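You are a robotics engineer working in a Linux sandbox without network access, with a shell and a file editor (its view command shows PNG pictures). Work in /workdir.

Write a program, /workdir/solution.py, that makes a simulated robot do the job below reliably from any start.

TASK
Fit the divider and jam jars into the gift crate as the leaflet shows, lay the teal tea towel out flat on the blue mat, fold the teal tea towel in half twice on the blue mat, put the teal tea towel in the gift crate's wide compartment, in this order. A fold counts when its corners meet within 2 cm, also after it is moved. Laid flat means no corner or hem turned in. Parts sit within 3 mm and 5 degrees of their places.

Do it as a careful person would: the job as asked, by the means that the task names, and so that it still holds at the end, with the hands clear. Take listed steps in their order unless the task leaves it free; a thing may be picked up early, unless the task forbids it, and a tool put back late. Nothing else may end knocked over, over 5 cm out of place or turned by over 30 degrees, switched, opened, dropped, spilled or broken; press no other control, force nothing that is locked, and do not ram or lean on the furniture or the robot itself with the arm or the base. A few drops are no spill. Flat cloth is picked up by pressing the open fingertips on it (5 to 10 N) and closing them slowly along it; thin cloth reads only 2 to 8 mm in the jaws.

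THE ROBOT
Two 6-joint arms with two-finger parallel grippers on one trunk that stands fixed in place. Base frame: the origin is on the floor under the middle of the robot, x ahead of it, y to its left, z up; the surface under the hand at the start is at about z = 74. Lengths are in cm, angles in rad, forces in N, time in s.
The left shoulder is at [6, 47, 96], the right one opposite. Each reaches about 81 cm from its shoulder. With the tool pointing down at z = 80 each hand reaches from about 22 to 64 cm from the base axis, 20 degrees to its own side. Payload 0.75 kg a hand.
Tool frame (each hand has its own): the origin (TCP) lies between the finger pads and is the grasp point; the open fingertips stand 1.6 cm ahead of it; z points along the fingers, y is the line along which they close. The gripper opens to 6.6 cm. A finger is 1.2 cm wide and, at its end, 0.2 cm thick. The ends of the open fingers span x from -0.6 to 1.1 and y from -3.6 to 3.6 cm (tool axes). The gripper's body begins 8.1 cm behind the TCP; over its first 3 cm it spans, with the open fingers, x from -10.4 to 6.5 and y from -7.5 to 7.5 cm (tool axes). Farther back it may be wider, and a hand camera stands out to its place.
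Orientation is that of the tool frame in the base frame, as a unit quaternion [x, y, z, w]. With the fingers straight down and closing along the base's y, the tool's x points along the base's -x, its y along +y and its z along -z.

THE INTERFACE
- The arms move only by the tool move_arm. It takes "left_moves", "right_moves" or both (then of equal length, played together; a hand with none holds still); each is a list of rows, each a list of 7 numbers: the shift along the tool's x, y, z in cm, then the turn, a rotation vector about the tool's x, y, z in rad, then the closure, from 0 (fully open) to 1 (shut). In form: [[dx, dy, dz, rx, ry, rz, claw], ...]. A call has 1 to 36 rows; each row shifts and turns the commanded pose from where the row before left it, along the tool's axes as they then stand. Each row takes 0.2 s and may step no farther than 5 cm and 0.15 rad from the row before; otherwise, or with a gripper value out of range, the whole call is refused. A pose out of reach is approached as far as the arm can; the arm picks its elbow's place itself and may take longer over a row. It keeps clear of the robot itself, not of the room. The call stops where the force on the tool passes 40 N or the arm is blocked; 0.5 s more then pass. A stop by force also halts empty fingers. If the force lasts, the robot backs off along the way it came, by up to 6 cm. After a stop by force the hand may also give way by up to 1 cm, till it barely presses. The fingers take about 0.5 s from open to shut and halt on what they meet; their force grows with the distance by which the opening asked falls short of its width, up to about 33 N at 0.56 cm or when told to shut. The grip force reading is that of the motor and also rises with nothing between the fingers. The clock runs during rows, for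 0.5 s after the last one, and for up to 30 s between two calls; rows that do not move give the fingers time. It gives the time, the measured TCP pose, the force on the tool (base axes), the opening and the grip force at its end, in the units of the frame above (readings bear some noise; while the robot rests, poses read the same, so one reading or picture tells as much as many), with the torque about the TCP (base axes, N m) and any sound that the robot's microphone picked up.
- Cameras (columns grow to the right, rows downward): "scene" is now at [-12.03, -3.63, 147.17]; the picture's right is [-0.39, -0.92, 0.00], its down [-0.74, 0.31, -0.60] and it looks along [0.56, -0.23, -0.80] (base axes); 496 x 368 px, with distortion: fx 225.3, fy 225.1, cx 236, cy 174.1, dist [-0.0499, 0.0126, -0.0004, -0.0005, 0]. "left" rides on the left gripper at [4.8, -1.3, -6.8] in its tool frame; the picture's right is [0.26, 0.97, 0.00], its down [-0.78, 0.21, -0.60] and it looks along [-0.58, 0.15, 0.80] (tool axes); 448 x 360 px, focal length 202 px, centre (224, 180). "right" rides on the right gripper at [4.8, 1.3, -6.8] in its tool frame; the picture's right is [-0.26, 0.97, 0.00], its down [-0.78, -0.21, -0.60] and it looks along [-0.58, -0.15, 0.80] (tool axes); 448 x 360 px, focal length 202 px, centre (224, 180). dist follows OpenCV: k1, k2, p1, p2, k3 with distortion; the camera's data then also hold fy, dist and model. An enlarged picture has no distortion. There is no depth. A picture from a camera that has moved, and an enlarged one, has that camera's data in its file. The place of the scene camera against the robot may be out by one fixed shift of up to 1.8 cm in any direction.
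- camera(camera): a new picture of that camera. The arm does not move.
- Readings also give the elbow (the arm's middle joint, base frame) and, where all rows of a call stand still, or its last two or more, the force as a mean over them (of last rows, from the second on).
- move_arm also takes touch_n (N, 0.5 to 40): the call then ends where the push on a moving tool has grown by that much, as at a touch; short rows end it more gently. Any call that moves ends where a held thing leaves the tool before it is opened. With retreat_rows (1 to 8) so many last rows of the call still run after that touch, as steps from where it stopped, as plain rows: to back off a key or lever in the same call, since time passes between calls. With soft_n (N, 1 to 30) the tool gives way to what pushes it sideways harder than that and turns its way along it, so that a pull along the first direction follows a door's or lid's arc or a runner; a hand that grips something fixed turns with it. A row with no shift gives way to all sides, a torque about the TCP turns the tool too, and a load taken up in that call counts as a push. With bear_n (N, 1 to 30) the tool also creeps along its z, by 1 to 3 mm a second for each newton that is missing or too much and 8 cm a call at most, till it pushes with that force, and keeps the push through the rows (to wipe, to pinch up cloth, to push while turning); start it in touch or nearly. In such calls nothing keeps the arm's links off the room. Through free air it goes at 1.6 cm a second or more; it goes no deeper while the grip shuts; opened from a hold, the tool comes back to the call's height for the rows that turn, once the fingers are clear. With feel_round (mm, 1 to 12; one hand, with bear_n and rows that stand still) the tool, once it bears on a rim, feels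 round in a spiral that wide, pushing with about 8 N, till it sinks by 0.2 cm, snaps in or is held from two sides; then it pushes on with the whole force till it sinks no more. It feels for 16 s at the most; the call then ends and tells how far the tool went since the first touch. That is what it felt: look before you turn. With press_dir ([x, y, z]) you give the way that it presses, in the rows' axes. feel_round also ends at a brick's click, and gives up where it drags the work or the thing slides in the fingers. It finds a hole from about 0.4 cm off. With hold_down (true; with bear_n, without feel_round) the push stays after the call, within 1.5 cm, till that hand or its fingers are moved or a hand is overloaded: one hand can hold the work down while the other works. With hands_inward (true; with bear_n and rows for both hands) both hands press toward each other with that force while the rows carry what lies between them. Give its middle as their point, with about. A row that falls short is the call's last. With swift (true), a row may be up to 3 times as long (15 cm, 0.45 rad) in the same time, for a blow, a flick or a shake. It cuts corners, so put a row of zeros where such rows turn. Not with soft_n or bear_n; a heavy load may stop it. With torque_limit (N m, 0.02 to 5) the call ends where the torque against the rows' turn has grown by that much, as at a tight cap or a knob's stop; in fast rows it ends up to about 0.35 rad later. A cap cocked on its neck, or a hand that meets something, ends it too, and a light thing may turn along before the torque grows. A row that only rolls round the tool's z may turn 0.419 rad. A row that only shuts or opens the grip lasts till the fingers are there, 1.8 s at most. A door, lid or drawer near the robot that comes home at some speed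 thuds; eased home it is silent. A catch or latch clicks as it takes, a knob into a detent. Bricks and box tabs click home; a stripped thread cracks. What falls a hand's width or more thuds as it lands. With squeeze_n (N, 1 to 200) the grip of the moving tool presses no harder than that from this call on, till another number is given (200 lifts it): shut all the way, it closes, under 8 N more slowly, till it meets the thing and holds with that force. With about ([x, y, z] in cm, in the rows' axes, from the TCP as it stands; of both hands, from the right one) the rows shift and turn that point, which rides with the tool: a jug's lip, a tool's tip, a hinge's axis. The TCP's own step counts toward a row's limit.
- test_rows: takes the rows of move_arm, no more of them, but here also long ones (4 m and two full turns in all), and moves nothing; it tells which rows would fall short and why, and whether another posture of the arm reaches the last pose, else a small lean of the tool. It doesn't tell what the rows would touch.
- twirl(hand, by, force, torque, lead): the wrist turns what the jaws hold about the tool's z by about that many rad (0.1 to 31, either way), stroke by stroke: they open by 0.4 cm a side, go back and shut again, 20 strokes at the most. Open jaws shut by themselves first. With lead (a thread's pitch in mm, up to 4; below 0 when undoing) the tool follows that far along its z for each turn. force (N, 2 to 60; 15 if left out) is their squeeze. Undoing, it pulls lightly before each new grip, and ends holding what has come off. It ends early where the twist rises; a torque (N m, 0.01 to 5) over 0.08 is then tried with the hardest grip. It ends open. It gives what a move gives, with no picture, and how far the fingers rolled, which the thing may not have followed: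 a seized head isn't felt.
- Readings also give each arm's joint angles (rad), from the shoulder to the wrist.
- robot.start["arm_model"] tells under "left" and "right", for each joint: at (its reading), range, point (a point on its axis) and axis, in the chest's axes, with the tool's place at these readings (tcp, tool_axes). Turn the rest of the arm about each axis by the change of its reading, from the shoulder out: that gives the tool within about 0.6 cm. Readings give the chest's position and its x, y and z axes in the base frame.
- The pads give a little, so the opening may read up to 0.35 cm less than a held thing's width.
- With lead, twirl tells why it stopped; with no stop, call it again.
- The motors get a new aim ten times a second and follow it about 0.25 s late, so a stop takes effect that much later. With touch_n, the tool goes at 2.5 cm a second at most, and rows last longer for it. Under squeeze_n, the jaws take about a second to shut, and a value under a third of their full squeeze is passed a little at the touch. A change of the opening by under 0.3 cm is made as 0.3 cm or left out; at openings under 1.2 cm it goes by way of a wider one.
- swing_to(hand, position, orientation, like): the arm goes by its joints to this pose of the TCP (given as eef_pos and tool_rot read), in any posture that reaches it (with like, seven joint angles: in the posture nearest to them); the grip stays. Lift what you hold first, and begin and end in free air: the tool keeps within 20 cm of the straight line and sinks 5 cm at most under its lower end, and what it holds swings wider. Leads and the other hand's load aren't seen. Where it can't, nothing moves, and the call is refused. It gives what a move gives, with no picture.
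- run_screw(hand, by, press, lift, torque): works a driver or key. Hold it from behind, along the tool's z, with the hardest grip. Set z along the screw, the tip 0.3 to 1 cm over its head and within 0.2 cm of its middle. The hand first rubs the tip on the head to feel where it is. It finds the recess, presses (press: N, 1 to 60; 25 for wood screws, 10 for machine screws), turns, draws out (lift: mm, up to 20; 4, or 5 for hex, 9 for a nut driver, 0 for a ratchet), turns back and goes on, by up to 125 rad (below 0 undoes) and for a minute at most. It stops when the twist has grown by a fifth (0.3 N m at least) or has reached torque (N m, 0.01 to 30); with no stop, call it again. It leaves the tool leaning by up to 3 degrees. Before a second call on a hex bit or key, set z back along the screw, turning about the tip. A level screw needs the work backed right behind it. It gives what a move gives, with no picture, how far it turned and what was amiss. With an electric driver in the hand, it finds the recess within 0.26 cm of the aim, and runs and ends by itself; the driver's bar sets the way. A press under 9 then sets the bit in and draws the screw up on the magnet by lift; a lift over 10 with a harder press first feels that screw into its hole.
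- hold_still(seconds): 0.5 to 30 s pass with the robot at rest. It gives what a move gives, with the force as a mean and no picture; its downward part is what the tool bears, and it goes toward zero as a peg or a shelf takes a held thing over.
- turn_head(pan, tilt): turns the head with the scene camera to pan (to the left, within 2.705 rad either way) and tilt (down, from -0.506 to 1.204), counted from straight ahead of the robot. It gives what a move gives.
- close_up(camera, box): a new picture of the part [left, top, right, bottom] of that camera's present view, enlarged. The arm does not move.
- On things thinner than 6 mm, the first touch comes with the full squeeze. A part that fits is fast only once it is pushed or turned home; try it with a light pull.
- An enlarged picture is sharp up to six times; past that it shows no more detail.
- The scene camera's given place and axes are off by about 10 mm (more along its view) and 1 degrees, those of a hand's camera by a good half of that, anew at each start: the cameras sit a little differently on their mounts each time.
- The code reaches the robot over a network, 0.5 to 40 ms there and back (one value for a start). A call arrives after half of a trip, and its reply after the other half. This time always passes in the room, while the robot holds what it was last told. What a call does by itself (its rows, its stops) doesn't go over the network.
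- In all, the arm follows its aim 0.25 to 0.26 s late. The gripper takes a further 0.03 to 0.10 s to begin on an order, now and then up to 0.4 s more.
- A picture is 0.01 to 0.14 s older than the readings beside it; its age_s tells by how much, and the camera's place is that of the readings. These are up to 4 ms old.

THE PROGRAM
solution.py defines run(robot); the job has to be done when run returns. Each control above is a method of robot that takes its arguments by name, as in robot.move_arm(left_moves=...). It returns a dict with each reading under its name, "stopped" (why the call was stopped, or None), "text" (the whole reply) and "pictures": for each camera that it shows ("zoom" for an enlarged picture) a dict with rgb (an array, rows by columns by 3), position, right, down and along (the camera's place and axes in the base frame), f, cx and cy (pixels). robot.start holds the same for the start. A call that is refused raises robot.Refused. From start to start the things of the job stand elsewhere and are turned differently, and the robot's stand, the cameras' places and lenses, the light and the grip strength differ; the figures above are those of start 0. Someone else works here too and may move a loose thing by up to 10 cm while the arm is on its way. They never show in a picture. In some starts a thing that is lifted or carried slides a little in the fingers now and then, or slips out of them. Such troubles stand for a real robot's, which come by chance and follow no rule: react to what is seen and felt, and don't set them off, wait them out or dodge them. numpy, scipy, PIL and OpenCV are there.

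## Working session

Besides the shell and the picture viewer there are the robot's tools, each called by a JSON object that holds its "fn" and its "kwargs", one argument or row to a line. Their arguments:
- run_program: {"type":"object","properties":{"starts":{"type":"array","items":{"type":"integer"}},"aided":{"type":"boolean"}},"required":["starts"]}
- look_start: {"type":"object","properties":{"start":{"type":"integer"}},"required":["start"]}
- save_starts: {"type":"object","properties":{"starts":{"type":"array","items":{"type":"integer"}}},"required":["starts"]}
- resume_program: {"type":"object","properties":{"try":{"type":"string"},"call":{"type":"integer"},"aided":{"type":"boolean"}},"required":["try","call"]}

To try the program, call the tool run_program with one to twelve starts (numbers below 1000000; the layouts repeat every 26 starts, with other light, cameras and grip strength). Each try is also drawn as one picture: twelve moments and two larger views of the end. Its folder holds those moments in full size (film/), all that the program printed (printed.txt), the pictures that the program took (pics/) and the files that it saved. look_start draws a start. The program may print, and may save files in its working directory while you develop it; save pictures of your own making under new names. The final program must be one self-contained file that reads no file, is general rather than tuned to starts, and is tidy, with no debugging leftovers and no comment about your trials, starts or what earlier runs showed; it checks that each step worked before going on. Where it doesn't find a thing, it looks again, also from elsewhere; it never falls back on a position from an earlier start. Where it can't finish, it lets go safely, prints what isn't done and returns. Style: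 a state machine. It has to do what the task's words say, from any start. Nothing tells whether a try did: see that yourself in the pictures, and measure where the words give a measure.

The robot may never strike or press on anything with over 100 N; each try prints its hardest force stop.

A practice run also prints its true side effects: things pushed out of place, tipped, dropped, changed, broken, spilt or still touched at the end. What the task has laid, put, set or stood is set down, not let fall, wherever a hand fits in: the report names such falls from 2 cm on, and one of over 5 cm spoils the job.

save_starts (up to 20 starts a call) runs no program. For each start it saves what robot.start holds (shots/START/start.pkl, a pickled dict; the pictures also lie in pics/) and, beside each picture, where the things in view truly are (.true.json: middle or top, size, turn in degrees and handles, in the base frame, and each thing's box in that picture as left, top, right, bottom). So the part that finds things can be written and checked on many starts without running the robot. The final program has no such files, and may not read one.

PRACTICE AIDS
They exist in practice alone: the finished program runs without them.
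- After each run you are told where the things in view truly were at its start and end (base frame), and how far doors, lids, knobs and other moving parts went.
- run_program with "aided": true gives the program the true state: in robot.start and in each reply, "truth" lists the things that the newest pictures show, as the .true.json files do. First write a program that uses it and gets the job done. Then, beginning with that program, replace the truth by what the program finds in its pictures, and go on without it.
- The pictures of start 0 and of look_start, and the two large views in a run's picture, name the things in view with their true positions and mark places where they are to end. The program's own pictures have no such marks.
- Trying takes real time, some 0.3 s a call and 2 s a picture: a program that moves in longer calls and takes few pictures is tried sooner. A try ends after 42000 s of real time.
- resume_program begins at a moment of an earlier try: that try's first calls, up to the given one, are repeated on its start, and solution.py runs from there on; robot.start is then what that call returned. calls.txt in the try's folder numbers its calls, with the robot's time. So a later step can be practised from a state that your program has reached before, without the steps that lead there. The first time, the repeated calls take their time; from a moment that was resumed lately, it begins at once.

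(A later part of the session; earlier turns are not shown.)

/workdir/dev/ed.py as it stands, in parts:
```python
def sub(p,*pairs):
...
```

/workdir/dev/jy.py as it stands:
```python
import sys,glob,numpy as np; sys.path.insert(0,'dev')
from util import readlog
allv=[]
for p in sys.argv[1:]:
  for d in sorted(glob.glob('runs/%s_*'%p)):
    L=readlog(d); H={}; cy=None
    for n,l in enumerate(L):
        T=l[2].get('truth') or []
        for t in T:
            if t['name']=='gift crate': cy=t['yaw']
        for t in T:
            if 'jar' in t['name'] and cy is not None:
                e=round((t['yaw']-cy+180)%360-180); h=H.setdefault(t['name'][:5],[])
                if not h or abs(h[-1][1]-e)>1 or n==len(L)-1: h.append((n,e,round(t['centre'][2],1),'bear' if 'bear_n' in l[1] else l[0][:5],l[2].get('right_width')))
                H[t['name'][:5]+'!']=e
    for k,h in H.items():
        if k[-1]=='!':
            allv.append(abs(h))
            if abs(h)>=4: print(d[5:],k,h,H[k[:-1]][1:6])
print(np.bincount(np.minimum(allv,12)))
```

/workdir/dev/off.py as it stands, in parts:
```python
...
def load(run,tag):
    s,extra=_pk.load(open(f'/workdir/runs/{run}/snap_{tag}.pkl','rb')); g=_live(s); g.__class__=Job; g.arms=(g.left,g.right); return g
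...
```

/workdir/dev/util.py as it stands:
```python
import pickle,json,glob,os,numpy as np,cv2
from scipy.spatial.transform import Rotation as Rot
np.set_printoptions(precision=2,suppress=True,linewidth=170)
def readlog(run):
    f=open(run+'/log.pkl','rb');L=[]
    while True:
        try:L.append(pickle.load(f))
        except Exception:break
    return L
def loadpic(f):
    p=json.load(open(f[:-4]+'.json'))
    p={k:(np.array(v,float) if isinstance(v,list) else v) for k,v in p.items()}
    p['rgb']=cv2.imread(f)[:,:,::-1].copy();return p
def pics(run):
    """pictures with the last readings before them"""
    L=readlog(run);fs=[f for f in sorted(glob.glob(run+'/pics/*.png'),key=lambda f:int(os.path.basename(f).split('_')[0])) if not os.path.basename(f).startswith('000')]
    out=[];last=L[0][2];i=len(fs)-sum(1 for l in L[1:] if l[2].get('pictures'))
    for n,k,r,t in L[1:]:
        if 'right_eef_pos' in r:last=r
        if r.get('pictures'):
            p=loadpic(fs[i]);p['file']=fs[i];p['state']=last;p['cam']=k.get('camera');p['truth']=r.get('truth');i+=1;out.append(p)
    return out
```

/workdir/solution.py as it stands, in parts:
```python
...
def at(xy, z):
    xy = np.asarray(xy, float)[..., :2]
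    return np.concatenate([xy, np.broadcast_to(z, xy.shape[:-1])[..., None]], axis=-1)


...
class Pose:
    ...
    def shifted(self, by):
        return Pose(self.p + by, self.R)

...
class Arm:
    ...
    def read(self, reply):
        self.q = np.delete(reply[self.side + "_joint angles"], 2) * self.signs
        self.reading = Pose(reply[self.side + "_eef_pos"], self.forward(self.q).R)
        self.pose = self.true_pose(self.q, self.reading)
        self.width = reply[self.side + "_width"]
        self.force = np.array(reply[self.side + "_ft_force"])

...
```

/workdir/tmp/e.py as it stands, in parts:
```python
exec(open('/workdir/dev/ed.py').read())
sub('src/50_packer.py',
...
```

```bash
cd /workdir; cat src/50_packer.py | grep -v "# DBG"
```

```text
# ---------------------------------------------------------------- divider and jars

GRIP_DEPTH = 1.5
JAR_WIDTH, JAR_LIFT = 4.3, 8.0
CARRY_TOP = LID_TOP + JAR_LIFT
DIVIDER_TILT = -0.15


def divider_pose(x, y, foot, tilt):
    """The divider's top face when the middle of its foot is at this height and this far from its place."""
    return Pose([SLOT_X + x, y, foot], rot_y(tilt)) @ Pose(DIVIDER[2] * UP)


def in_slots(divider):
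    return bool(divider and dist(divider.p, (SLOT_X, 0, DIVIDER_TOP)) < 0.4 and abs(divider.yaw) < 0.03)


def roll_of(divider):
    """How far the divider is tipped about its length."""
    return float(np.arctan2(-divider.R[2, 0], divider.R[2, 2]))


def level_axes(divider):
    return rot_z(heading(divider.R[:, 1]) - np.pi / 2)


def stands(lid):
    return lid.tilt < 0.25 and abs(lid.p[2] - LID_TOP) < 0.4


def lies_on_floor(lid):
    return lid(-JAR_HEIGHT / 2 * UP)[2] < LYING_HEIGHT + 0.7 and np.all(np.abs(lid.p[:2]) < CRATE_HALF)


def way_off_walls(lid):
    """The shift that leaves room for the fingers round a lid in the wide compartment."""
    xy = lid(-LID_HEIGHT / 2 * UP)[:2] - [WIDE_X, 0]
    return np.clip(xy, 5 - WIDE_HALF, WIDE_HALF - 5) - xy


class Packer(Rig):
    """Fits the parts into the crate with the right hand. Their poses (top faces) are kept in the crate's frame."""

    def __init__(self, robot):
        super().__init__(robot)
        self.plan = self.crate = self.divider = self.held = self.origin = None
        self.lids, self.strays, self.divider_fitted = {}, [], False

    # -- looking

    def read_plan(self):
        self.park(self.right)
        for y in (-15, -40, 10, 35):
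            self.plan = self.plan or read_leaflet(self.survey(self.mat + [30, y], (5, 30), (TABLE_Z, TABLE_Z + 22)))
        self.plan = self.plan or self.search(read_leaflet, self.mat + [30, -15], (5, 45), (TABLE_Z, TABLE_Z + 22))
        if not self.plan:
            raise Retry("the leaflet could not be read")

    def survey_crate(self):
        """Finds the crate and its parts; what the head cannot make out is looked for from the hand."""
        self.park(self.right)
        guesses = self.search(guess_crate, np.array([48, -20]), (28, 55))
        if self.crate:
            guesses = [guess for guess in guesses if abs(wrap(guess.yaw - self.crate.yaw)) < np.pi / 4] + [self.crate]
        if not guesses:
            raise Retry("the crate is not in view")
        view = self.survey(guesses[0].p[:2], (23, 23), (TABLE_Z, TABLE_Z + LID_TOP))
        crate = fit_crate(view, guesses, 1.6, 0.35) or fit_crate(self.look_over(self.right, guesses[0].p[:2]), guesses, 1.6, 0.35)
        if crate is None:
            raise Retry("the crate could not be made out")
        lids, divider = find_lids(view, crate), crate @ self.divider if self.divider_fitted else None
        if divider is None or len(lids) < len(POCKETS):
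            other = self.look_over(self.right, crate.p[:2])
            unmoved = {colour: crate @ lid for colour, lid in self.lids.items()
                       if any(shows_lid(picture, colour, crate @ lid) for picture in (view, other))}
            lids, divider = reconciled(lids, unmoved, find_lids(other, crate)), divider or locate_divider((view, other), crate)
        self.crate, self.divider = crate, divider and between_walls(crate.inv() @ divider)
        self.lids = {colour: crate.inv() @ lid for colour, lid in lids.items()}
        if not self.sight_crate(view, 0.8) and not self.sight_crate(self.look_over(self.right, crate.p[:2]), 0.7):
            self.crate = None
            raise Retry("the crate could not be made out")
        self.lids = {colour: self.crate.inv() @ lid for colour, lid in lids.items()}

    def crate_in(self, view, least):
        for lid in self.lids.values():
            view.hide((self.crate @ lid)(JAR_BODY))
        if self.divider:
            view.hide((self.crate @ self.divider)(DIVIDER_BODY))
        crate = fit_crate(view, [self.crate], 0.8, least)
        return crate

    def sight_crate(self, view, least=0.6):
        """Corrects the crate's pose from a picture; one from the hand makes it right for the arm's present posture."""
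        crate = self.crate_in(view, least)
        self.crate = crate or self.crate
        return crate is not None

    def look_round(self, xy, half):
        """Pictures of this place from the head and, from three sides, from the hand."""
        arm = self.right
        self.park(arm)
        views = [self.survey(xy, (half, half), (TABLE_Z, TABLE_Z + LID_TOP))]
        for yaw in heading(xy - arm.shoulder[:2]) + np.array([-2.0, 0, 2.0]):
            pose = arm.reach(at(xy - 5.5 * along(yaw), TABLE_Z + 15), yaw, 0.2 * along(yaw))
            if pose and self.is_clear(pose):
                self.go(arm, pose, opening=FULL_OPENING)
                views.append(self.look(arm))
        return views

    def sight_jar(self, colour):
        """Finds a jar that may have toppled."""
        views = self.look_round(self.crate.p[:2], 28)
        near = find_spot(views, colour, self.crate.p, 26)
        views = self.look_round(near[:2], 15)
        spot = find_spot(views, colour, near, 8)
        for view, other in itertools.product(views, (self.crate @ self.lids[c] for c in self.lids if c != colour)):
            if dist(other.p[:2], view.pose.p[:2]) < dist(spot[:2], view.pose.p[:2]):
                view.hide(other(JAR_BODY))
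        lid = locate_standing_jar(views, colour, spot, self.crate) or locate_toppled_jar(views, colour, spot, self.crate)
        if lid is None:
            raise Retry(f"the {colour} jar is not in view")
        lid = self.crate.inv() @ lid
        self.lids[colour] = Pose(at(lid.p, LID_TOP)) if stands(lid) else lid

    def sight_divider(self):
        """Finds the divider, which may have toppled. If it stands level, the finer fit to its edges is kept."""
        views = self.look_round(self.crate([SLOT_X / 2, 0, 0])[:2], 25)
        for view, lid in itertools.product(views, self.lids.values()):
            view.hide((self.crate @ lid)(JAR_BODY))
        divider = locate_toppled_divider(views, self.crate)
        if divider is None:
            raise Retry("the divider is not in view")
        divider = self.crate.inv() @ divider
        if abs(roll_of(divider)) < 0.3:
            divider = divider @ Pose(-DIVIDER[2] / 2 * UP, rot_y(-roll_of(divider))) @ Pose(DIVIDER[2] / 2 * UP)
        if not self.divider or divider.tilt > 0.08 or dist(divider.p[::2], self.divider.p[::2]) > 1.2:
            self.divider = between_walls(divider)

    def place_of(self, colour):
        return Pose(at(POCKETS[self.plan.index(colour)], LID_TOP))

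    def loose_jars(self):
        """The jars that are not in their pockets, the one nearest to the rack first; those not seen come last."""
        loose = [c for c in self.plan if c not in self.lids or dist(self.lids[c].p, self.place_of(c).p) > 0.8]
        return sorted(loose, key=lambda c: self.lids[c].p[0] if c in self.lids else np.inf)

    # -- holding

    def is_clear(self, pose):
        """Whether the gripper's body stays off the trunk, the crate with its jars, and the leaflet behind the mat."""
        body = pose(HAND_BODY)
        x, y, height = (self.crate.inv()(body)).T
        crate_top = np.select([np.abs(x - POCKETS[0, 0]) < LID_RADIUS + 1, np.abs(x - SLOT_X) < 2],
                              [LID_TOP, DIVIDER_TOP], CRATE_RIM)
        for lid in self.lids.values():
            crate_top[np.hypot(x - lid.p[0], y - lid.p[1]) < LID_RADIUS + 1] = LID_TOP
        return not np.any((body[:, 0] < TRUNK_FRONT + 1) & (body[:, 2] < TRUNK_TOP + 0.8)
                          | (body[:, 0] > LEAFLET_FRONT + 0.4 * height) & (body[:, 1] < 21)
                          | (np.abs(x) < CRATE_HALF[0] + 1) & (np.abs(y) < CRATE_HALF[1] + 1) & (height < crate_top + 0.8))

    def grasp_for(self, places, turns):
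        """The tool's pose against a part's top face that best reaches it at all these places; the fingers close
        across the crate, turned from that by one of `turns`."""
        options = []
        for yaw, lean in itertools.product(np.add.outer([-np.pi / 2, np.pi / 2], turns).ravel(), np.arange(-0.4, 0.41, 0.05)):
            R = pointing_down(yaw, lean * along(yaw))
            grasp = Pose(-GRIP_DEPTH * UP - FINGERTIP * R[:, 2], R)
            margin = min(self.right.margin(self.crate @ place @ grasp) for place in places)
            options.append((min(margin, 0.25) - 0.5 * abs(lean) - 0.1 * abs(np.cos(yaw)) + 0.01 * margin, margin, grasp))
        _, margin, grasp = max(options, key=lambda option: option[0] - 10 * (option[1] < 0.02))
        if margin < 0.02:
            raise Retry("a part is out of reach")
        return grasp

    def approach(self, pose, opening, height=4.0):
        self.go(self.right, pose.raised(height + 4), pose.raised(height), opening=opening)
        return self.look(self.right)

    def take(self, part, grasp, width):
        """Grips the part whose top face is at this pose."""
        arm = self.right
        self.go(arm, (part @ grasp).raised(1.2), step=1.2)
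        self.go(arm, part @ grasp, step=0.6)
        self.grip([arm], 0)
        if abs(arm.width - width) > 0.35:
            self.let_go(width + 1.2)
            raise Retry("the grip missed")
        self.held, self.origin = arm.pose.inv() @ part, self.crate.inv() @ part

    @property
    def carried(self):
        """The held part's pose in the crate's frame."""
        return self.crate.inv() @ self.right.pose @ self.held

    def check_hold(self):
        if self.right.width < 0.5:
            self.held = None
            raise Retry("a part slipped out of the fingers")

    def carry(self, *places, step, free=True):
        """Takes the held part through these poses."""
        self.go(self.right, *(self.crate @ place @ self.held.inv() for place in places), step=step, free=free)
        self.check_hold()

    def lift(self, top):
        self.carry(Pose(at(self.carried.p, top), self.carried.R), step=1.2)

    def sweep(self, place, way):
        """Slides the held part to this pose, pushing on along `way` while friction holds it back; gives the last aim."""
        for extra in np.arange(0.3, 1.31, 0.2):
            aim = place.shifted(np.multiply(way, extra))
            self.carry(aim, step=0.15, free=False)
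            if (self.carried.p - place.p) @ way > -0.05:
                break
        return aim

    def seat(self, force, lowest):
        """Presses the held part down for as long as it sinks, or to about `lowest`; gives its top's height."""
        for _ in range(8):
            before = self.carried.p[2]
            self.press(self.right, force, np.zeros((8, 3)), [0] * 8)
            self.check_hold()
            if self.carried.p[2] > before - 0.1 or self.carried.p[2] < lowest:
                break
        return self.carried.p[2]

    def ease_off(self, height):
        self.jump(self.right, self.right.pose.raised(height))

    def let_go(self, opening):
        self.grip([self.right], opening, count=3, wait=1)
        self.held = None
        self.ease_off(0.8)
        self.go(self.right, self.right.pose.raised(6), step=1.5)

    def set_down(self, place, by_height):
        self.lift(by_height)
        self.carry(Pose(at(place.p, by_height), place.R), place.raised(1), step=1.5)
        self.seat(4, place.p[2] - 0.2)
        self.let_go(self.right.width + 1.2)

    def put_back(self):
        """Sets the held part down where it was taken from; the divider goes in askew, to clear the walls."""
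        if self.right.width > 2:
            self.set_down(self.origin, CARRY_TOP)
        else:
            self.set_down(Pose(self.origin.p * [1, 0, 1], rot_z(0.2)), self.origin.p[2] + JAR_LIFT)

    # -- the divider

    def insert_divider(self, side):
        """Lands the divider on the nearer posts, slides one end to its wall so that the other clears the rim,
        and sweeps the low edge across until it catches in both slots."""
        self.lift(DIVIDER_TOP + 6.4)
        self.carry(divider_pose(0.75, -0.15 * side, 6.5, DIVIDER_TILT), step=1.0)
        self.divider = self.carried
        self.sight_crate(self.look(self.right))
        self.carry(divider_pose(0.75, -0.15 * side, 4.7, DIVIDER_TILT), step=0.4)
        posts = self.seat(5, DIVIDER_TOP + 2) - DIVIDER[2]
        self.ease_off(0.2)
        aim = self.sweep(divider_pose(0.7, 0.25 * side, posts - 0.05, DIVIDER_TILT), [0, side, 0])
        self.carry(aim.raised(-0.4), step=0.15, free=False)
        foot = self.carried.p[2] - DIVIDER[2]
        seated = foot > posts - 0.75 and self.sweep_into_slots(min(posts, foot))
        if not seated:
            self.ease_off(0.5)
            self.level_divider()
        return seated

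    def sweep_into_slots(self, foot):
        self.carry(divider_pose(0.6, 0, foot - 0.4, DIVIDER_TILT), step=0.15, free=False)
        self.sweep(divider_pose(-0.25, 0, foot - 0.6, DIVIDER_TILT), [-1, 0, 0])
        self.carry(divider_pose(-0.4, 0, foot - 1.0, 0), divider_pose(-0.15, 0, foot - 1.4, 0), step=0.15, free=False)
        return self.seat(5, DIVIDER_TOP - 0.3) < DIVIDER_TOP + 0.7

    def level_divider(self):
        """Presses the divider on the crate's end wall, which levels it if it has turned in the fingers."""
        ledge = divider_pose(CRATE_WALL / 2 - CRATE_HALF[0] - SLOT_X, 0, CRATE_RIM, 0)
        self.lift(ledge.p[2] + 3.5)
        self.carry(ledge.raised(3.5), step=1.0)
        self.carry(ledge.raised(0.6), step=0.4, free=False)
        self.seat(5, ledge.p[2] - 0.5)
        self.ease_off(0.5)

    def take_standing_divider(self, grasp):
        view = self.approach(self.crate @ self.divider @ grasp, 3.2, 5.5)
        if not shows_divider(view, self.crate @ self.divider) or not self.sight_crate(view):
            raise Retry("the divider is not where it was")
        self.take(self.crate @ self.divider, grasp, DIVIDER[0] - 0.1)

    def fit_divider(self):
        grasp = self.grasp_for([Pose(self.divider.p, level_axes(self.divider)), divider_pose(0, 0, CRATE_FLOOR, 0),
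                                divider_pose(0, 0, 7, DIVIDER_TILT)], [0.0])
        if self.divider.tilt < 1:
            self.take_standing_divider(grasp)
        else:
            self.take_lying_divider(grasp)
            self.regrip_divider(grasp)
        self.held = Pose(self.held.p * [1, 0, 1], grasp.R.T)
        if not any(self.insert_divider(side) for side in (1, -1) * 2):
            raise Retry("the divider does not go into its slots")
        self.let_go(2.6)

    # -- the jars

    def lid_offset(self, view, colour):
        """How much higher than reckoned the held lid shows in the hand's picture."""
        reckoned = self.right.pose @ self.held
        lid = fit_lid(view, colour, reckoned, np.outer(np.arange(-1.6, 0.8, 0.1), UP), (0.02, 0.1, 0.3))
        return lid and lid.p[2] - reckoned.p[2]

    def follow_slide(self, colour, offset):
        """Looks whether the jar has slid down in the fingers since its lid had this offset, and allows for that."""
        view = self.look(self.right)
        now = self.lid_offset(view, colour)
        if None not in (now, offset) and now < offset - 0.35:
            self.held = self.held @ Pose((now - offset) * UP)
        return view

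    def insert_jar(self, colour, aim, offset):
        """Lowers the jar onto its pocket and presses lightly; if it stays on the rim it is lifted again."""
        self.carry(aim.raised(3.6), step=1.0)
        view = self.follow_slide(colour, offset)
        view.hide((self.right.pose @ self.held)(JAR_BODY))
        if not self.crate_in(view, 0.25) and not self.crate_in(self.survey(self.crate.p[:2], (23, 23)), 0.3):
            raise Retry("the crate is not where it was")
        self.carry(aim.raised(2.8), step=0.4)
        self.carry(aim.raised(1.7), step=0.3, free=False)
        seated = self.seat(3, LID_TOP) < LID_TOP + 0.6
        if not seated:
            self.ease_off(0.6)
            self.lift(LID_TOP + 4.4)
        return seated

    def fit_jar(self, colour):
        place, lid = self.place_of(colour), self.lids[colour]
        grasp = self.grasp_for([pose.raised(h) for pose in (lid, place) for h in (0, JAR_LIFT)], np.arange(-3, 4) * np.pi / 16)
        if not self.sight_crate(self.approach(self.crate @ place @ grasp, 5.8)):
            raise Retry("the crate is not where it was")
        lid = standing_lid(self.approach(self.crate @ lid @ grasp, 5.8), colour, self.crate @ lid, 0.9, 0.05)
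        if lid is None:
            raise Retry(f"the {colour} jar is not where it was")
        self.take(lid, grasp, JAR_WIDTH)
        del self.lids[colour]
        offset = self.lid_offset(self.look(self.right), colour)
        self.lift(CARRY_TOP)
        self.carry(place.raised(JAR_LIFT), step=2.5)
        self.follow_slide(colour, offset)
        if not any(self.insert_jar(colour, place.shifted([0, y, 0]), offset) for y in (0, -0.17, 0.17, -0.33)):
            raise Retry(f"the {colour} jar does not go into its pocket")
        self.lids[colour] = place
        self.let_go(5.3)

    # -- a jar that has toppled

    def drag_off_walls(self, colour):
        """Sets the fingertips astride the lying jar and slides it toward the compartment's middle."""
        arm, lid = self.right, self.crate @ self.lids[colour]
        top, shift = at(lid(-JAR_HEIGHT / 2 * UP), TABLE_Z + 5.8), self.crate.R @ at(way_off_walls(self.lids[colour]), 0)
        poses = [arm.reach(top, heading(side * lid.R[:, 2]), level=True) for side in (-1, 1)]
        if not any(poses):
            raise Retry(f"the {colour} jar is out of reach")
        pose = max(filter(None, poses), key=arm.margin)
        self.go(arm, pose.raised(8), opening=2.8)
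        self.go(arm, pose, step=1.0)
        self.press(arm, 3, np.r_[np.zeros((8, 3)), np.linspace(0, shift + 1.2 * unit(shift), 12)], [2.8] * 20)
        self.ease_off(1.5)

    def free_spots(self, colour):
        """Places in the wide compartment for this jar to stand, the roomiest first."""
        def room(xy):
            return min([dist(xy, lid(-depth * UP)[:2]) for other, lid in self.lids.items() if other != colour
                        for depth in (1, 5)], default=9)

        spots = plan_points((WIDE_X, 0), (6, 9), 3).reshape(-1, 2)
        return sorted((xy for xy in spots if room(xy) > 6.5), key=lambda xy: 0.1 * dist(xy, (WIDE_X, 0)) - min(room(xy), 9))

    def righting(self, colour):
        """A grasp on the toppled jar's lid and a place for it, such that the hand leans least at both ends. If the
        hand cannot lean far enough to stand it up, the place is one where it lies across the arm's direction."""
        def fits(place, grasp):
            pose = self.crate @ place @ grasp
            return (min(self.right.margin(pose.raised(h)) for h in (0, CARRY_TOP - place.p[2])) > 0.08
                    and all(self.is_clear(pose @ Pose(-back * UP)) for back in (0, 3, 6)))

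        lid, spots = self.lids[colour], self.free_spots(colour)
        any_way = heading(lid.R[:, 2]) + np.array(sorted(np.linspace(-3, 3, 17), key=abs))
        crosswise = heading(self.crate.inv()(self.right.shoulder)) + np.array([-1.2, 1.2, -1.6, 1.6, -0.8, 0.8])
        for tilt, height, yaws in ((0, 3.4, any_way), (0.2, 3.6, any_way), (np.pi / 2, 2.2, crosswise)):
            leans = sorted(np.arange(0, 2.2 if tilt > 1 else 1.25, 0.05), key=lambda lean: abs(2 * lean - lid.tilt - tilt))
            for R in (pointing_down(side, (lean, 0)) for lean in leans for side in (0, np.pi)):
                grasp = Pose(-LID_HEIGHT / 2 * UP - 0.5 * R[:, 2], R)
                for xy, yaw in itertools.product(spots, yaws) if fits(lid, grasp) else ():
                    place = Pose(at(xy, CRATE_FLOOR + height), rot_z(yaw) @ rot_y(tilt)) @ Pose(JAR_HEIGHT / 2 * UP)
                    if fits(place, grasp):
                        return grasp, place
        raise Retry(f"the {colour} jar cannot be stood up")

    def stand_up(self, colour):
        grasp, place = self.righting(colour)
        lid = self.crate @ self.lids.pop(colour)
        above = (lid @ grasp).raised(TABLE_Z + CARRY_TOP - lid.p[2])
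        self.go(self.right, above, opening=5.6)
        self.take(lid, grasp, JAR_WIDTH)
        self.origin = place
        self.put_back()

    # -- the divider when it has toppled

    def room_beside_divider(self, y):
        return min([dist(self.divider([0, y, -2])[:2], lid.p[:2]) for lid in self.lids.values()] + [8])

    def gap_between_jars(self):
        """The place along the divider, near its middle, that is farthest from the jars."""
        return max(np.arange(-6, 6.1, 0.25), key=lambda y: self.room_beside_divider(y) - 0.15 * abs(y))

    def standing_divider(self):
        """The divider's pose when stood on its foot, clear of the jars."""
        foot = self.divider(-DIVIDER[2] * UP)
        foot[0] = min([foot[0]] + [lid.p[0] - 5.6 for lid in self.lids.values()])
        return between_walls(Pose(foot + DIVIDER[2] * UP, level_axes(self.divider)))

    def right_divider(self):
        """Grips the leaning divider by its faces, which turns it square to the fingers, and stands it on its foot."""
        hold, roll = Pose([0, self.gap_between_jars(), -2.1]), np.clip(roll_of(self.divider), -0.5, 0.35)
        squared = Pose(self.divider(hold.p), level_axes(self.divider) @ rot_y(roll)) @ Pose(GRIP_DEPTH * UP)
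        standing = self.standing_divider() @ hold @ Pose(GRIP_DEPTH * UP)
        grasp = self.grasp_for([squared, squared.raised(6), standing], [0.0])
        self.go(self.right, (self.crate @ squared @ grasp).raised(7), opening=5.0)
        self.take(self.crate @ squared, grasp, DIVIDER[0] - 0.1)
        self.carry(standing.raised(0.3), step=0.4, free=False)
        self.seat(4, standing.p[2] - 1.2)
        self.let_go(2.6)

    def take_lying_divider(self, grasp):
        """Lifts the divider by its edges; the held frame is then its middle, with z across its faces."""
        y = self.gap_between_jars()
        middle = Pose(self.divider([0, y, -DIVIDER[2] / 2]), level_axes(self.divider))
        middle.p[2] = max(middle.p[2], CRATE_FLOOR + DIVIDER[0] / 2)
        hold = middle.raised(GRIP_DEPTH - min(1.2, middle.p[2] - CRATE_FLOOR - 0.3))
        self.sight_crate(self.approach(self.crate @ hold @ grasp, 6.2, 8.5))
        self.take(self.crate @ hold, grasp, DIVIDER[2] - 0.1)
        self.held = self.held @ hold.inv() @ middle @ Pose([0, -y, 0])
        self.origin = self.carried
        self.lift(CARRY_TOP)

    def regrip_divider(self, grasp):
        """The left hand takes the divider's end, gives it a quarter turn and hands it back, to be held by its faces."""
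        left, right = self.arms
        sloping = Pose([34, 0, TABLE_Z + 17], turn([0.6, 0, 0]))
        half_turn = np.pi * (grasp.R[1, 0] > 0)
        middle = sloping @ Pose(R=rot_z(half_turn))
        end = sloping @ Pose([0, DIVIDER[1] / 2 - 1.2, 0], turn([np.pi / 2, 0, 0]) @ rot_z(np.pi))
        self.carry(self.crate.inv() @ middle.raised(3), self.crate.inv() @ middle, step=2.0)
        try:
            self.go(left, end @ Pose(-8 * UP), opening=5.0)
            self.go(left, end, step=1.0)
            self.grip([left], 0)
            if abs(left.width - DIVIDER[0]) > 0.5:
                raise Retry("the grip missed")
            in_left = left.pose.inv()(right.pose(self.held.p)) * [1, 0, 1]
            self.grip([right], FULL_OPENING, count=3, wait=1)
            self.held = None
            self.go(right, right.pose @ Pose(-6 * UP), middle @ Pose(7 * UP) @ grasp, step=1.5)
            self.go(left, end @ Pose(R=rot_z(half_turn - np.pi / 2)), step=1.5)
            self.take(Pose(left.pose(in_left), middle.R) @ Pose(DIVIDER[2] / 2 * UP), grasp, DIVIDER[0] - 0.1)
            self.origin = self.standing_divider()
        finally:
            if not self.held:
                self.go(left, Pose(at(left.pose.p, TABLE_Z + 5), left.pose.R), step=1.0, free=False)
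            self.grip([left], 5.0, count=3, wait=1)
            self.go(left, left.pose @ Pose(-6 * UP), step=1.5)
            self.park(left)
        self.carry(divider_pose(0.75, 0, 11, 0), step=2.0)
```

```bash
cd /workdir; for b in 238 249 253 263; do echo $b $(cat runs/${b}_*/printed.txt | grep -c "does not go") $(cat runs/${b}_*/printed.txt | grep -c "slipped"); done; python3 dev/sl.py 263 | cut -c1-330; python3 dev/jy.py 263 | tail -8 | cut -c1-200
```

```text
238 0 2
249 0 1
253 0 1
263 7 4
263_start76 grip# 2 quince jam call 92 after 2.4s row 7  / 7 hand [2.6, 9.0, 14.7] -> [2.6, 9.2, 4.0] {'tilt': 0}
263_start76 grip# 3 quince jam call 120 after 2.2s row 6  / 7 hand [2.5, 9.1, 13.9] -> [2.7, 9.1, 4.0] {'tilt': 0}
263_start82 grip# 6 gooseberry call 183 after 2.5s row 7  / 7 hand [9.2, -4.2, 15.0] -> [9.0, -4.3, 4.0] {'tilt': 0}
263_start84 grip# 4 blackberry call 132 after 2.4s row 7  / 7 hand [3.2, -0.2, 15.0] -> [3.2, 0.5, 4.0] {'tilt': 0}
263_start76 straw! 6 [(212, 6, 85.6, 'move_', 4.25), (443, 6, 78.0, 'move_', 6.59)]
263_start77 rhuba! 5 [(91, 5, 85.9, 'move_', 4.26), (348, 5, 78.0, 'move_', 6.54)]
263_start81 goose! 5 [(253, 4, 85.8, 'move_', 4.28), (491, 5, 78.0, 'move_', 6.59)]
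263_start82 quinc! 4 [(117, 3, 81.3, 'move_', 4.3), (379, 4, 78.0, 'move_', 6.55)]
[40 11  3  2  1  2  1]
```

```bash
cd /workdir; diff tmp/src_253/50_packer.py src/50_packer.py; for s in 79 86 87; do echo == $s; grep -B32 "RETRY place_jars the" runs/263_start$s/dbg.txt | tac | sed '/^take/q' | tac | cut -c1-100 | tr '\n' ';'; echo; done; grep -n "DBG" src/50_packer.py | cut -c1-220; cat dev/sl.py | cut -c1-250
```

```text
355c355
<         grasp = self.grasp_for([pose.raised(h) for pose in (lid, place) for h in (0, JAR_LIFT)], np.linspace(-0.6, 0.6, 5))
---
>         grasp = self.grasp_for([pose.raised(h) for pose in (lid, place) for h in (0, JAR_LIFT)], np.arange(-3, 4) * np.pi / 16)
== 79
take 4.3 [ 0.23  0.15 -0.24];held [-0.56 -0.09  0.15] 0.79;held [-0.44 -0.11  0.11] 0.69;held [-0.45 -0.09  0.1 ] 0.91;crate 0.36 [-0.01 -0.01  0.01];over [-0.01 -0.08  1.89];jar False;held [-0.45 -0.09  0.1 ] 0.84;crate 0.38 [-0.   -0.01 -0.01];over [ 0.08 -0.24  1.93];jar False;held [-0.44 -0.09  0.09] 0.78;crate 0.30 [0.04 0.1  0.05];over [-0.03  0.2   1.92];jar False;held [-0.47 -0.09  0.12] 0.78;crate 0.50 [0.02 0.01 0.01];over [ 0.07 -0.21  1.93];jar False;RETRY place_jars the green jar does not go into its pocket;
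== 86
take 4.29 [ 0.06  0.03 -0.08];held [ 0.11  0.02 -0.15] 1.00;held [ 0.19  0.02 -0.25] 0.97;held [ 0.12  0.01 -0.18] 1.00;crate 0.76 [-0.06 -0.   -0.07];over [-0.11 -0.12  1.83];jar False;held [ 0.13  0.01 -0.18] 1.00;crate 0.78 [-0.05 -0.   -0.13];over [-0.11 -0.13  1.83];jar False;held [ 0.14  0.01 -0.19] 0.93;crate 0.63 [-0.04  0.01 -0.11];over [-0.13  0.38  2.  ];jar False;held [ 0.14  0.01 -0.19] 1.00;crate 0.76 [-0.04  0.03 -0.07];over [ 0.05 -0.39  1.98];jar False;RETRY place_jars the yellow jar does not go into its pocket;
== 87
take 4.34 [ 0.03  0.07 -0.  ];held [-0.26 -0.01 -0.23] 1.00;held None 0.65;held [-0.22 -0.02 -0.24] 0.71;crate 0.34 [0.03 0.06 0.12];over [-0.04 -0.04  1.7 ];jar False;held [-0.25 -0.02 -0.23] 0.71;crate 0.30 [0.07 0.07 0.08];over [-0.07 -0.2   1.79];jar False;held None 0.65;crate 0.32 [0.01 0.14 0.09];over [0.06 0.26 1.71];jar False;held [-0.27 -0.02 -0.21] 0.71;crate 0.36 [-0.02 -0.09  0.02];over [-0.07 -0.35  1.82];jar False;RETRY place_jars the green jar does not go into its pocket;
76:            dbg('crate', 'second look' if divider else 'two views', list(lids), keep=(view, crate, other))  # DBG
93:        dbg('crate', '%.2f' % fit_crate.share, crate and self.crate.inv()(crate.p), keep=fit_crate.share < 0.7 and (view, self.crate))  # DBG
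117:        dbg('WIDE', colour, keep=views)  # DBG
125:        dbg_jar(self, colour, near, lid, views)  # DBG
137:        dbg_div(self, divider, views)  # DBG
192:        dbg('take', arm.width, arm.pose.p - arm.goal.p)  # DBG
205:            dbg('SLIP', self.carried.p)  # DBG
224:        dbg('sweep', extra, self.carried([0, 0, -4.8]) - [SLOT_X, 0, 0], self.right.force)  # DBG
270:        dbg('landed', self.carried([0, 0, -4.8]) - [SLOT_X, 0, 0])  # DBG
275:        dbg('sweep drop %.2f' % (posts - foot))  # DBG
277:        dbg('seated', seated, self.carried.p)  # DBG
296:        dbg('levelled', self.carried.p - ledge.p)  # DBG
324:        dbg('held', lid and (self.right.pose.inv() @ lid).p, '%.2f' % fit_lid.share, keep=lid is None and (view, self.crate))  # DBG
332:            dbg('SLIDE %.2f' % (now - offset))  # DBG
345:        dbg('over', self.carried([0, 0, -6.8]) - at(self.place_of(colour).p, 0.6))  # DBG
350:        dbg('jar', seated)  # DBG
414:                        dbg('righting', tilt, R[:, 2], xy)  # DBG
478:            dbg('PIV left', left.width, left.force, right.force)  # DBG
487:            dbg('PIV', in_left, left.pose(in_left), grasp.R[:, 2])  # DBG
import sys,pickle,glob,numpy as np
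def log(d):
    with open(d+'/log.pkl','rb') as f:
        while True:
            try: yield pickle.load(f)
            except EOFError: return
for d in sorted(glob.glob('/workdir/runs/'+sys.argv[1]+'*')):
    try: L=list(log(d))
    except Exception: continue
    took=None; n=0
    for i,(name,k,r,_) in enumerate(L):
        w=r.get('right_width'); f=r.get('right_finger_force')
        if w is None: continue
        if took is None and w>.9 and f>15: took=(i,r['time_s'],w,r['right_eef_pos']); n+=1
        elif took and (w<.5 or f<3):
            rows=k.get('right_moves')
            if rows and rows[-1][6]==1 or name=='swing_to':
                T=lambda j:{t['name']:t for t in L[j][2].get('truth') or []}
                a=T(took[0]); nm=min((x for x in a if 'jar' in x or 'divider' in x),key=lambda x:np.linalg.norm(np.subtract(a[x]['centre'][:2],took[3][:2])),default=None)
                j=next((j for j in range(i+1,len(L)) if L[j][0]=='close_up'),i); b=T(j).get(nm,{}); c=T(j).get('gift crate')
                def loc(p): 
                    y=np.radians(c['yaw']); v=np.subtract(p,c['centre']); return np.round([v[0]*np.cos(y)+v[1]*np.sin(y),-v[0]*np.sin(y)+v[1]*np.cos(y),p[2]-74],1).tolist()
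                if c and b: print(d[14:],'grip#',n,nm[:10],'call',i,'after %.1fs'%(r['time_s']-took[1]),(r['stopped'] or '')[11:17],'/',len(rows or []),'hand',loc(r['right_eef_pos']),'->',loc(b['centre']),{k:v for k,v in b.items() if 'tilt' in k or '
            took=None
```

```bash
cd /workdir; cat > dev/pk.py <<'E'
import sys,glob,numpy as np
sys.path.insert(0,'/workdir/dev'); from util import readlog
for run in sys.argv[1:]:
    L=readlog('/workdir/runs/'+run); out=[]
    for i,(name,k,r,_) in enumerate(L):
        if k.get('bear_n')==3 and r['right_width']>4 and r['right_finger_force']>15 and 'right_moves' in k:
            p=L[i-1][2]
            if not L[i-1][1].get('bear_n'):
                j=max(j for j in range(i) if L[j][2].get('truth') and L[j][0] in('camera','close_up')); T={t['name']:t for t in L[j][2]['truth']}; t=max((t for n,t in T.items() if 'jar' in n),key=lambda t:t['centre'][2]); c=T['gift crate']
                y=np.radians(c['yaw']); v=np.subtract(t['centre'],c['centre']); loc=np.array([v[0]*np.cos(y)+v[1]*np.sin(y),-v[0]*np.sin(y)+v[1]*np.cos(y)])
                out.append('\n%d %s %s tilt %s: z %.2f F %s'%(i,t['name'][:4],loc.round(1),t.get('tilt'),p['right_eef_pos'][2],p['right_ft_force']))
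            out.append(' > %.2f (%.0f)'%(r['right_eef_pos'][2],r['right_ft_force'][2]))
    print(run,''.join(out))
E
python3 dev/pk.py 263_start87 263_start86 263_start79
```

```text
263_start87 
95 blac [-11.1  10.8] tilt 0: z 82.75 F [2.8, 0.9, 5.0] > 81.71 (5) > 80.85 (12)
115 rhub [-11.    5.5] tilt 0: z 82.65 F [0.4, 0.2, 4.0] > 81.70 (5) > 80.98 (10)
135 quin [-11.5  -5.6] tilt 0: z 82.70 F [2.7, -0.6, 4.1] > 81.56 (4) > 80.97 (10)
155 stra [-11.2 -10.8] tilt 0: z 82.62 F [3.6, -0.5, 3.5] > 81.37 (4) > 81.02 (5)
175 goos [-11.2  -0.1] tilt 0: z 82.84 F [2.5, -1.2, 4.5] > 82.75 (7)
182 goos [-11.   -0.2] tilt 0: z 82.93 F [1.6, 0.5, 7.3] > 82.92 (7)
189 goos [-11.    0.1] tilt 0: z 82.85 F [2.7, -1.2, 4.7] > 82.76 (6)
196 goos [-11.   -0.4] tilt 0: z 82.95 F [3.2, -0.7, 6.9] > 82.95 (7)
241 goos [-11.3   0.2] tilt 0: z 82.81 F [2.8, -1.8, 5.8] > 82.77 (6)
248 goos [-11.2   0.1] tilt 0: z 82.64 F [-1.2, 1.4, 3.6] > 81.68 (4) > 80.95 (12)
263_start86 
100 quin [-11.   -5.4] tilt 0: z 83.10 F [4.0, 1.0, 5.6] > 83.10 (6)
107 quin [-11.2  -5.5] tilt 0: z 83.09 F [4.0, 0.6, 7.0] > 83.08 (6)
114 quin [-11.1  -5. ] tilt 0: z 83.26 F [7.6, 1.4, 6.6] > 83.26 (6)
121 quin [-11.3  -5.4] tilt 0: z 83.25 F [-10.9, -2.0, 6.5] > 83.25 (6)
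165 quin [-11.3  -5.3] tilt 0: z 83.08 F [6.1, 2.5, 5.7] > 81.27 (6)
184 rhub [-11.4   5.4] tilt 1: z 82.94 F [5.7, 0.2, 3.8] > 81.39 (11) > 81.40 (6)
204 blac [-11.3  10.6] tilt 0: z 82.83 F [4.8, 0.4, 3.4] > 81.28 (9) > 81.28 (7)
224 goos [-11.1  -0.1] tilt 0: z 83.00 F [3.4, 0.4, 3.1] > 81.38 (10) > 81.38 (6)
244 stra [-11.1 -10.8] tilt 0: z 83.13 F [5.6, 1.8, 3.1] > 81.24 (6)
263_start79 
97 blac [-11.1  10.6] tilt 0: z 83.02 F [-0.6, 1.2, 9.3] > 82.43 (5) > 81.48 (5) > 81.26 (7)
118 quin [-11.2  -5.6] tilt 0: z 82.91 F [0.6, -1.9, 5.6] > 82.27 (6) > 81.60 (5) > 81.23 (15) > 81.22 (8)
140 rhub [-11.3   5.3] tilt 0: z 82.98 F [-1.6, 0.5, 4.5] > 82.19 (6) > 81.41 (5) > 81.33 (6)
162 stra [-11.  -10.7] tilt 0: z 82.98 F [0.7, -0.1, 5.5] > 82.42 (5) > 81.83 (6) > 81.27 (11) > 81.27 (10)
184 goos [-11.1   0. ] tilt 1: z 83.00 F [-4.2, 0.3, 16.5] > 82.97 (10)
191 goos [-11.1  -0.1] tilt 0: z 83.04 F [-2.7, 0.3, 23.0] > 83.02 (13)
198 goos [-11.1   0.1] tilt 0: z 83.03 F [-0.6, -1.0, 10.8] > 82.99 (6)
205 goos [-11.   -0.4] tilt 0: z 83.04 F [-2.2, -0.1, 14.6] > 83.03 (10)
249 goos [-11.3   0.2] tilt 0: z 82.96 F [1.2, 0.1, 4.4] > 82.27 (6) > 81.59 (5) > 81.23 (13)
```

```bash
cd /workdir; for b in 215 238 249 253 263; do echo $b $(cat runs/${b}_*/dbg.txt | grep -c "^jar False") $(cat runs/${b}_*/dbg.txt | grep -c "^jar True"); done; python3 dev/pk.py 249_start61 249_start60 249_start53; grep -n "^POCKETS" src/*.py; grep -c "pi / 16" runs/253_start75/*.py runs/263_start87/*.py 2>/dev/null; ls runs/263_start87 | head -20 | tr '\n' ' '
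```

```text
215 32 53
238 26 60
249 21 60
253 16 60
263 37 60
249_start61 
96 blac [-11.3  10.7] tilt 0: z 83.19 F [2.8, 1.4, 4.9] > 82.25 (5) > 81.42 (7)
116 rhub [-11.3   5.4] tilt 0: z 83.12 F [1.6, -0.2, 4.0] > 82.11 (4) > 81.39 (11) > 81.39 (8)
137 quin [-11.5  -5.4] tilt 0: z 83.03 F [1.5, 0.2, 4.0] > 81.86 (3) > 81.33 (8) > 81.33 (9)
158 goos [-11.4   0. ] tilt 0: z 83.11 F [2.0, -1.5, 7.5] > 82.57 (4) > 81.50 (5) > 81.32 (6)
179 stra [-11.4 -10.5] tilt 0: z 82.99 F [3.8, -0.6, 3.6] > 81.74 (4) > 81.28 (7)
249_start60 
102 quin [-11.3  -5.3] tilt 0: z 83.20 F [6.4, 1.4, 5.6] > 83.16 (6)
109 quin [-11.2  -5.1] tilt 0: z 83.20 F [4.8, 0.2, 5.4] > 83.16 (6)
116 quin [-11.3  -4.9] tilt 0: z 83.19 F [15.5, 5.4, 11.5] > 83.19 (7)
123 quin [-11.1  -5.5] tilt 3: z 82.99 F [5.5, 0.9, 3.0] > 81.33 (10)
142 rhub [-11.2   5.4] tilt 1: z 83.00 F [-7.4, 0.2, 1.2] > 81.59 (12) > 81.59 (7)
162 blac [-11.2  10.7] tilt 0: z 83.04 F [5.6, -0.2, 4.0] > 81.35 (11) > 81.35 (6)
182 goos [-11.    0.1] tilt 1: z 83.14 F [4.1, 0.4, 3.2] > 81.70 (12) > 81.70 (7)
202 stra [-11.4 -10.5] tilt 0: z 83.02 F [5.9, 2.3, 4.6] > 82.99 (6)
209 stra [-11.3 -10.7] tilt 0: z 83.02 F [6.6, 1.4, 6.4] > 81.21 (5)
249_start53 
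95 rhub [-11.1   5.4] tilt 1: z 82.80 F [0.2, 1.3, 5.4] > 82.00 (5) > 81.35 (12) > 81.34 (8)
116 blac [-11.3  10.4] tilt 1: z 82.76 F [0.0, 1.5, 5.9] > 81.82 (5) > 81.26 (9) > 81.25 (6)
137 quin [-11.3  -5.5] tilt 0: z 82.92 F [0.1, 0.4, 8.0] > 82.90 (9)
144 quin [-11.1  -5.5] tilt 0: z 82.92 F [-1.6, 0.2, 11.6] > 82.35 (5) > 81.74 (5) > 81.16 (5)
165 stra [-11.  -11.1] tilt 1: z 82.77 F [0.9, -1.0, 5.3] > 82.12 (6) > 81.52 (5) > 81.37 (9) > 81.37 (9)
187 goos [-11.2  -0. ] tilt 0: z 82.94 F [1.3, -0.5, 4.7] > 82.25 (5) > 81.59 (6) > 81.17 (11)
src/40_crate_vision.py:117:POCKETS = np.array([[-11.15, 5.3 * k] for k in range(-2, 3)])
runs/253_start75/solution.py:1
runs/263_start87/solution.py:1
calls.txt dbg.txt film film.png keep.pkl log.pkl pics printed.txt snap_0.pkl snap_205.pkl snap_208.pkl snap_224.pkl snap_252.pkl snap_255.pkl snap_258.pkl snap_266.pkl snap_269.pkl snap_298.pkl snap_301.pkl snap_319.pkl 
```

```bash
cd /workdir; cat > dev/pk2.py <<'E'
import sys,glob,numpy as np,pickle
sys.path.insert(0,'/workdir/dev'); from util import readlog
R=[];S=[]
for run in sum((sorted(glob.glob('/workdir/runs/%s_*'%p)) for p in sys.argv[1:]),[]):
    L=readlog(run)
    TT=[(j,{t['name']:t for t in l[2]['truth']}) for j,l in enumerate(L) if l[2].get('truth') and l[0] in('camera','close_up')]
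    full=[T for j,T in TT if sum('jar' in n for n in T)==5 and 'gift crate' in T][-1]
    def loc(t,c,dy=0):
        y=np.radians(c['yaw'])+dy; v=np.subtract(t['centre'],c['centre']); return np.array([v[0]*np.cos(y)+v[1]*np.sin(y),-v[0]*np.sin(y)+v[1]*np.cos(y)])
    E=np.array([loc(t,full['gift crate']) for n,t in full.items() if 'jar' in n]); S+=[(x,y-5.3*round(y/5.3),round(y/5.3)) for x,y in E]
    for i,(name,k,r,_) in enumerate(L):
        if k.get('bear_n')==3 and r['right_width']>4 and r['right_finger_force']>15 and 'right_moves' in k and not L[i-1][1].get('bear_n'):
            j,T=[x for x in TT if x[0]<i][-1]; t=max((t for n,t in T.items() if 'jar' in n),key=lambda t:t['centre'][2]); c=T['gift crate']
            e=i
            while L[e+1][1].get('bear_n'): e+=1
            ok=L[i-1][2]['right_eef_pos'][2]-L[e][2]['right_eef_pos'][2]>.9
            P=[loc(dict(centre=np.add(t['centre'],np.subtract(L[m][2]['right_eef_pos'],L[j][2]['right_eef_pos']))),c) for m in (j,i-2,i-1)]
            k_=round(P[0][1]/5.3); R.append((ok,k_,*np.ravel([(p[0],p[1]-5.3*k_) for p in P]),t.get('tilt',0)))
R=np.array(R,float); S=np.array(S); S=S[abs(S[:,0]+11.2)<1]
print('seated',np.percentile(S[:,0],[2,25,50,75,98]).round(2),[(k,S[S[:,2]==k,1].mean().round(2)) for k in range(-2,3)])
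for name,c in(('at2.8',4),('touch',6)):
    print(name); xs=np.arange(-11.7,-10.7,.1); ys=np.arange(-.5,.51,.1); print('      '+' '.join('%6.1f'%y for y in ys))
    for x in xs:
        print('%5.1f '%x+' '.join('%6s'%('%d/%d'%(R[m,0].sum(),m.sum()) if m.any() else '') for m in ((abs(R[:,c]-x)<=.05)&(abs(R[:,c+1]-y)<=.05) for y in ys)))
E
python3 dev/pk2.py 215 238 249 253 263
```

```text
Traceback (most recent call last):
  File "/workdir/dev/pk2.py", line 17, in <module>
    P=[loc(dict(centre=np.add(t['centre'],np.subtract(L[m][2]['right_eef_pos'],L[j][2]['right_eef_pos']))),c) for m in (j,i-2,i-1)]
                                                      ~~~~~~~^^^^^^^^^^^^^^^^^
KeyError: 'right_eef_pos'
```

```bash
cd /workdir; sed -i "s/            e=i$/            e=i; j=max(m for m in range(j) if 'right_eef_pos' in L[m][2])/" dev/pk2.py; python3 dev/pk2.py 215 238 249 253 263
```

```text
seated [-11.31 -11.21 -11.15 -11.09 -10.97] [(-2, np.float64(-0.01)), (-1, np.float64(0.01)), (0, np.float64(-0.0)), (1, np.float64(-0.01)), (2, np.float64(-0.01))]
at2.8
        -0.5   -0.4   -0.3   -0.2   -0.1   -0.0    0.1    0.2    0.3    0.4    0.5
-11.7                                                                             
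-11.6                                                                             
-11.5                  0/2                  2/2    1/1           0/1              
-11.4                  1/4    2/2    3/4    7/9    2/5    2/2    1/1              
-11.3    1/2    0/2    2/3   8/13  12/13  12/14   9/10    6/7    0/2           0/1
-11.2           2/4   8/11  13/18  16/18  33/38  10/15   8/13    0/3    0/1       
-11.1    1/2    1/5    2/7  18/19  23/29  22/25  15/18    6/6    2/4              
-11.0           1/2    0/2    3/5   7/12   9/12   5/12    2/6    1/2              
-10.9           0/1    0/1    2/5    2/4    6/6    0/4    0/1    1/2    1/1       
-10.8           0/1           0/1    1/1           0/1    0/1    1/1              
touch
        -0.5   -0.4   -0.3   -0.2   -0.1   -0.0    0.1    0.2    0.3    0.4    0.5
-11.7                                                                             
-11.6                                                                             
-11.5           0/1    0/1                  0/1                  0/1              
-11.4           0/1    0/1    1/1    1/3    6/8                  0/1              
-11.3           0/1    1/1    3/7  14/14  12/13    5/9   5/10    0/1    0/1       
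-11.2    0/1    0/4    2/6   7/10  25/27  36/36  15/21    3/7    0/4           0/1
-11.1    0/2    0/2    2/4  16/22  25/29  28/30  19/22   4/11    0/1              
-11.0           0/1    1/4   5/11  10/12  21/21   9/15    6/9    0/2              
-10.9           0/2    1/4    0/2    1/1    5/6    1/2    2/6           1/1       
-10.8    0/1           0/1           0/1    0/1    0/1    0/1                     
```

```bash
cd /workdir; sed -i "s/,t.get('tilt',0)))/,t.get('tilt',0),np.radians(c['yaw'])))/; s/^for name,c in((.*/np.save('\/workdir\/tmp\/pk.npy',R)\nfor name,c in():/" dev/pk2.py; python3 dev/pk2.py 215 238 249 253 263 >/dev/null; python3 - <<'E'
import numpy as np
R=np.load('/workdir/tmp/pk.npy'); seq=[];cur=[]
for r in R:
    cur.append(r)
    if r[0] or len(cur)==4: seq.append(np.array(cur)); cur=[]
o=np.array([-11.15,0]); F=np.array([s[0,6:8]-o for s in seq]); print(len(seq),F.mean(0).round(2),F.std(0).round(2),np.bincount([len(s)+(not s[-1,0]) for s in seq]))
Y=np.array([s[0,-1] for s in seq]); W=np.c_[F[:,0]*np.cos(Y)-F[:,1]*np.sin(Y),F[:,0]*np.sin(Y)+F[:,1]*np.cos(Y)]; print('world',W.mean(0).round(2),W.std(0).round(2))
for s in seq:
    if len(s)>2: print(int(s[-1,0]),' '.join('(%+.0f %+.0f)'%tuple(10*(r[6:8]-o)) for r in s),end=' | ')
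E
```

```text
302 [0.02 0.  ] [0.12 0.15] [  0 220  53  17   3   9]
world [ 0.04 -0.02] [0.13 0.13]
1 (-1 +5) (+0 +2) (-2 +6) (-0 -1) | 1 (+2 -4) (+1 -5) (+0 -1) | 1 (-1 -2) (-0 -4) (-1 -0) | 1 (+1 -5) (-0 -4) (-1 -0) | 1 (-4 -3) (-2 -0) (-1 -0) | 1 (-0 -2) (-1 -4) (-1 -1) | 0 (+3 -2) (+3 -3) (+4 +1) (+2 -4) | 0 (+3 -2) (+4 -3) (+4 -0) (+3 -6) | 1 (+2 -3) (+0 -3) (+1 +2) | 1 (+1 -1) (+1 -2) (+1 -0) | 1 (-2 -1) (-0 -3) (-2 +1) | 1 (-1 +2) (-2 +1) (-2 +2) (-2 -0) | 1 (-0 +1) (-1 -2) (-2 +0) | 1 (-3 -1) (-1 -5) (+0 -0) | 1 (+4 +1) (+1 -2) (+2 +2) | 1 (+2 -3) (+1 -2) (-0 +0) | 1 (+1 -2) (-0 -3) (+1 +1) | 1 (-0 -2) (+1 -2) (-2 -0) | 1 (+1 -1) (+1 -3) (-0 +1) | 1 (-1 +2) (-1 -1) (-1 +2) (-1 -0) | 1 (+0 -2) (+0 -3) (+0 +1) | 0 (+1 -1) (+2 -3) (+1 +2) (+2 -2) | 0 (+1 -2) (+1 -2) (-0 +2) (+0 -4) | 0 (+3 -3) (+3 -4) (+4 -1) (+4 -5) | 1 (+0 -1) (-1 -4) (+1 +0) | 0 (-1 -2) (-2 -4) (+2 +1) (-0 -3) | 0 (-4 +3) (-3 -3) (-4 +0) (-4 -4) | 0 (-2 -2) (-1 -2) (-1 +4) (+0 -4) | 0 (+0 -1) (-0 -3) (+2 +2) (-0 -4) | 
```

```bash
cd /workdir; python3 - <<'E'
exec(open('/workdir/dev/ed.py').read())
sub('src/50_packer.py',("place.shifted([0, y, 0]), offset) for y in (0, -0.17, 0.17, -0.33))","place.shifted(at(xy, 0)), offset) for xy in POCKET_SEARCH)"),
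("DIVIDER_TILT = -0.15\n","DIVIDER_TILT = -0.15\nPOCKET_SEARCH = ((0, 0), (-0.1, 0.1), (-0.1, -0.15), (-0.3, 0.15), (0.15, 0.15), (0.1, -0.3))\n"))
E
bash dev/final.sh; python3 - <<'E'
import ast,re,collections
s=open('/workdir/solution.py').read(); t=ast.parse(s)
use=collections.Counter(re.findall(r'[A-Za-z_]\w*',s))
for n in ast.walk(t):
    if isinstance(n,(ast.FunctionDef,ast.ClassDef)) and use[n.name]<2: print('unused',n.name)
    if isinstance(n,ast.FunctionDef):
        st={x.id for x in ast.walk(n) if isinstance(x,ast.Name) and isinstance(x.ctx,ast.Store)}|{a.arg for a in n.args.args}; ld={x.id for x in ast.walk(n) if isinstance(x,ast.Name) and isinstance(x.ctx,ast.Load)}
        if st-ld-{'_','self'}: print('unused local',n.name,st-ld-{'_','self'})
        b=n.body
        if len(b)>1 and isinstance(b[-1],ast.Return) and isinstance(b[-1].value,ast.Name) and isinstance(b[-2],ast.Assign) and getattr(b[-2].targets[0],'id',0)==b[-1].value.id: print('needless temp',n.name)
for n in t.body:
    if isinstance(n,ast.Assign):
        for x in ast.walk(n.targets[0]):
            if isinstance(x,ast.Name) and use[x.id]<2: print('unused const',x.id)
A=collections.defaultdict(set)
for n in ast.walk(t):
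    if isinstance(n,ast.Attribute): A[n.attr].add(type(n.ctx).__name__)
print('write-only',[a for a,c in A.items() if c=={'Store'}]); print('long',[(i+1,len(l)) for i,l in enumerate(s.split('\n')) if len(l)>130]); print([l for l in s.split('\n') if '#' in l and '--' not in l])
E
bash dev/mk.sh full dev/tw.py; rm -rf tmp/src_269; cp -r src tmp/src_269
```

```text
2391 solution.py
unused __matmul__
unused __call__
needless temp crate_in
write-only ['force']
long [(731, 133), (1824, 138), (2038, 138)]
['# state: (how often it may be entered, the state that follows when it runs into trouble)']
```

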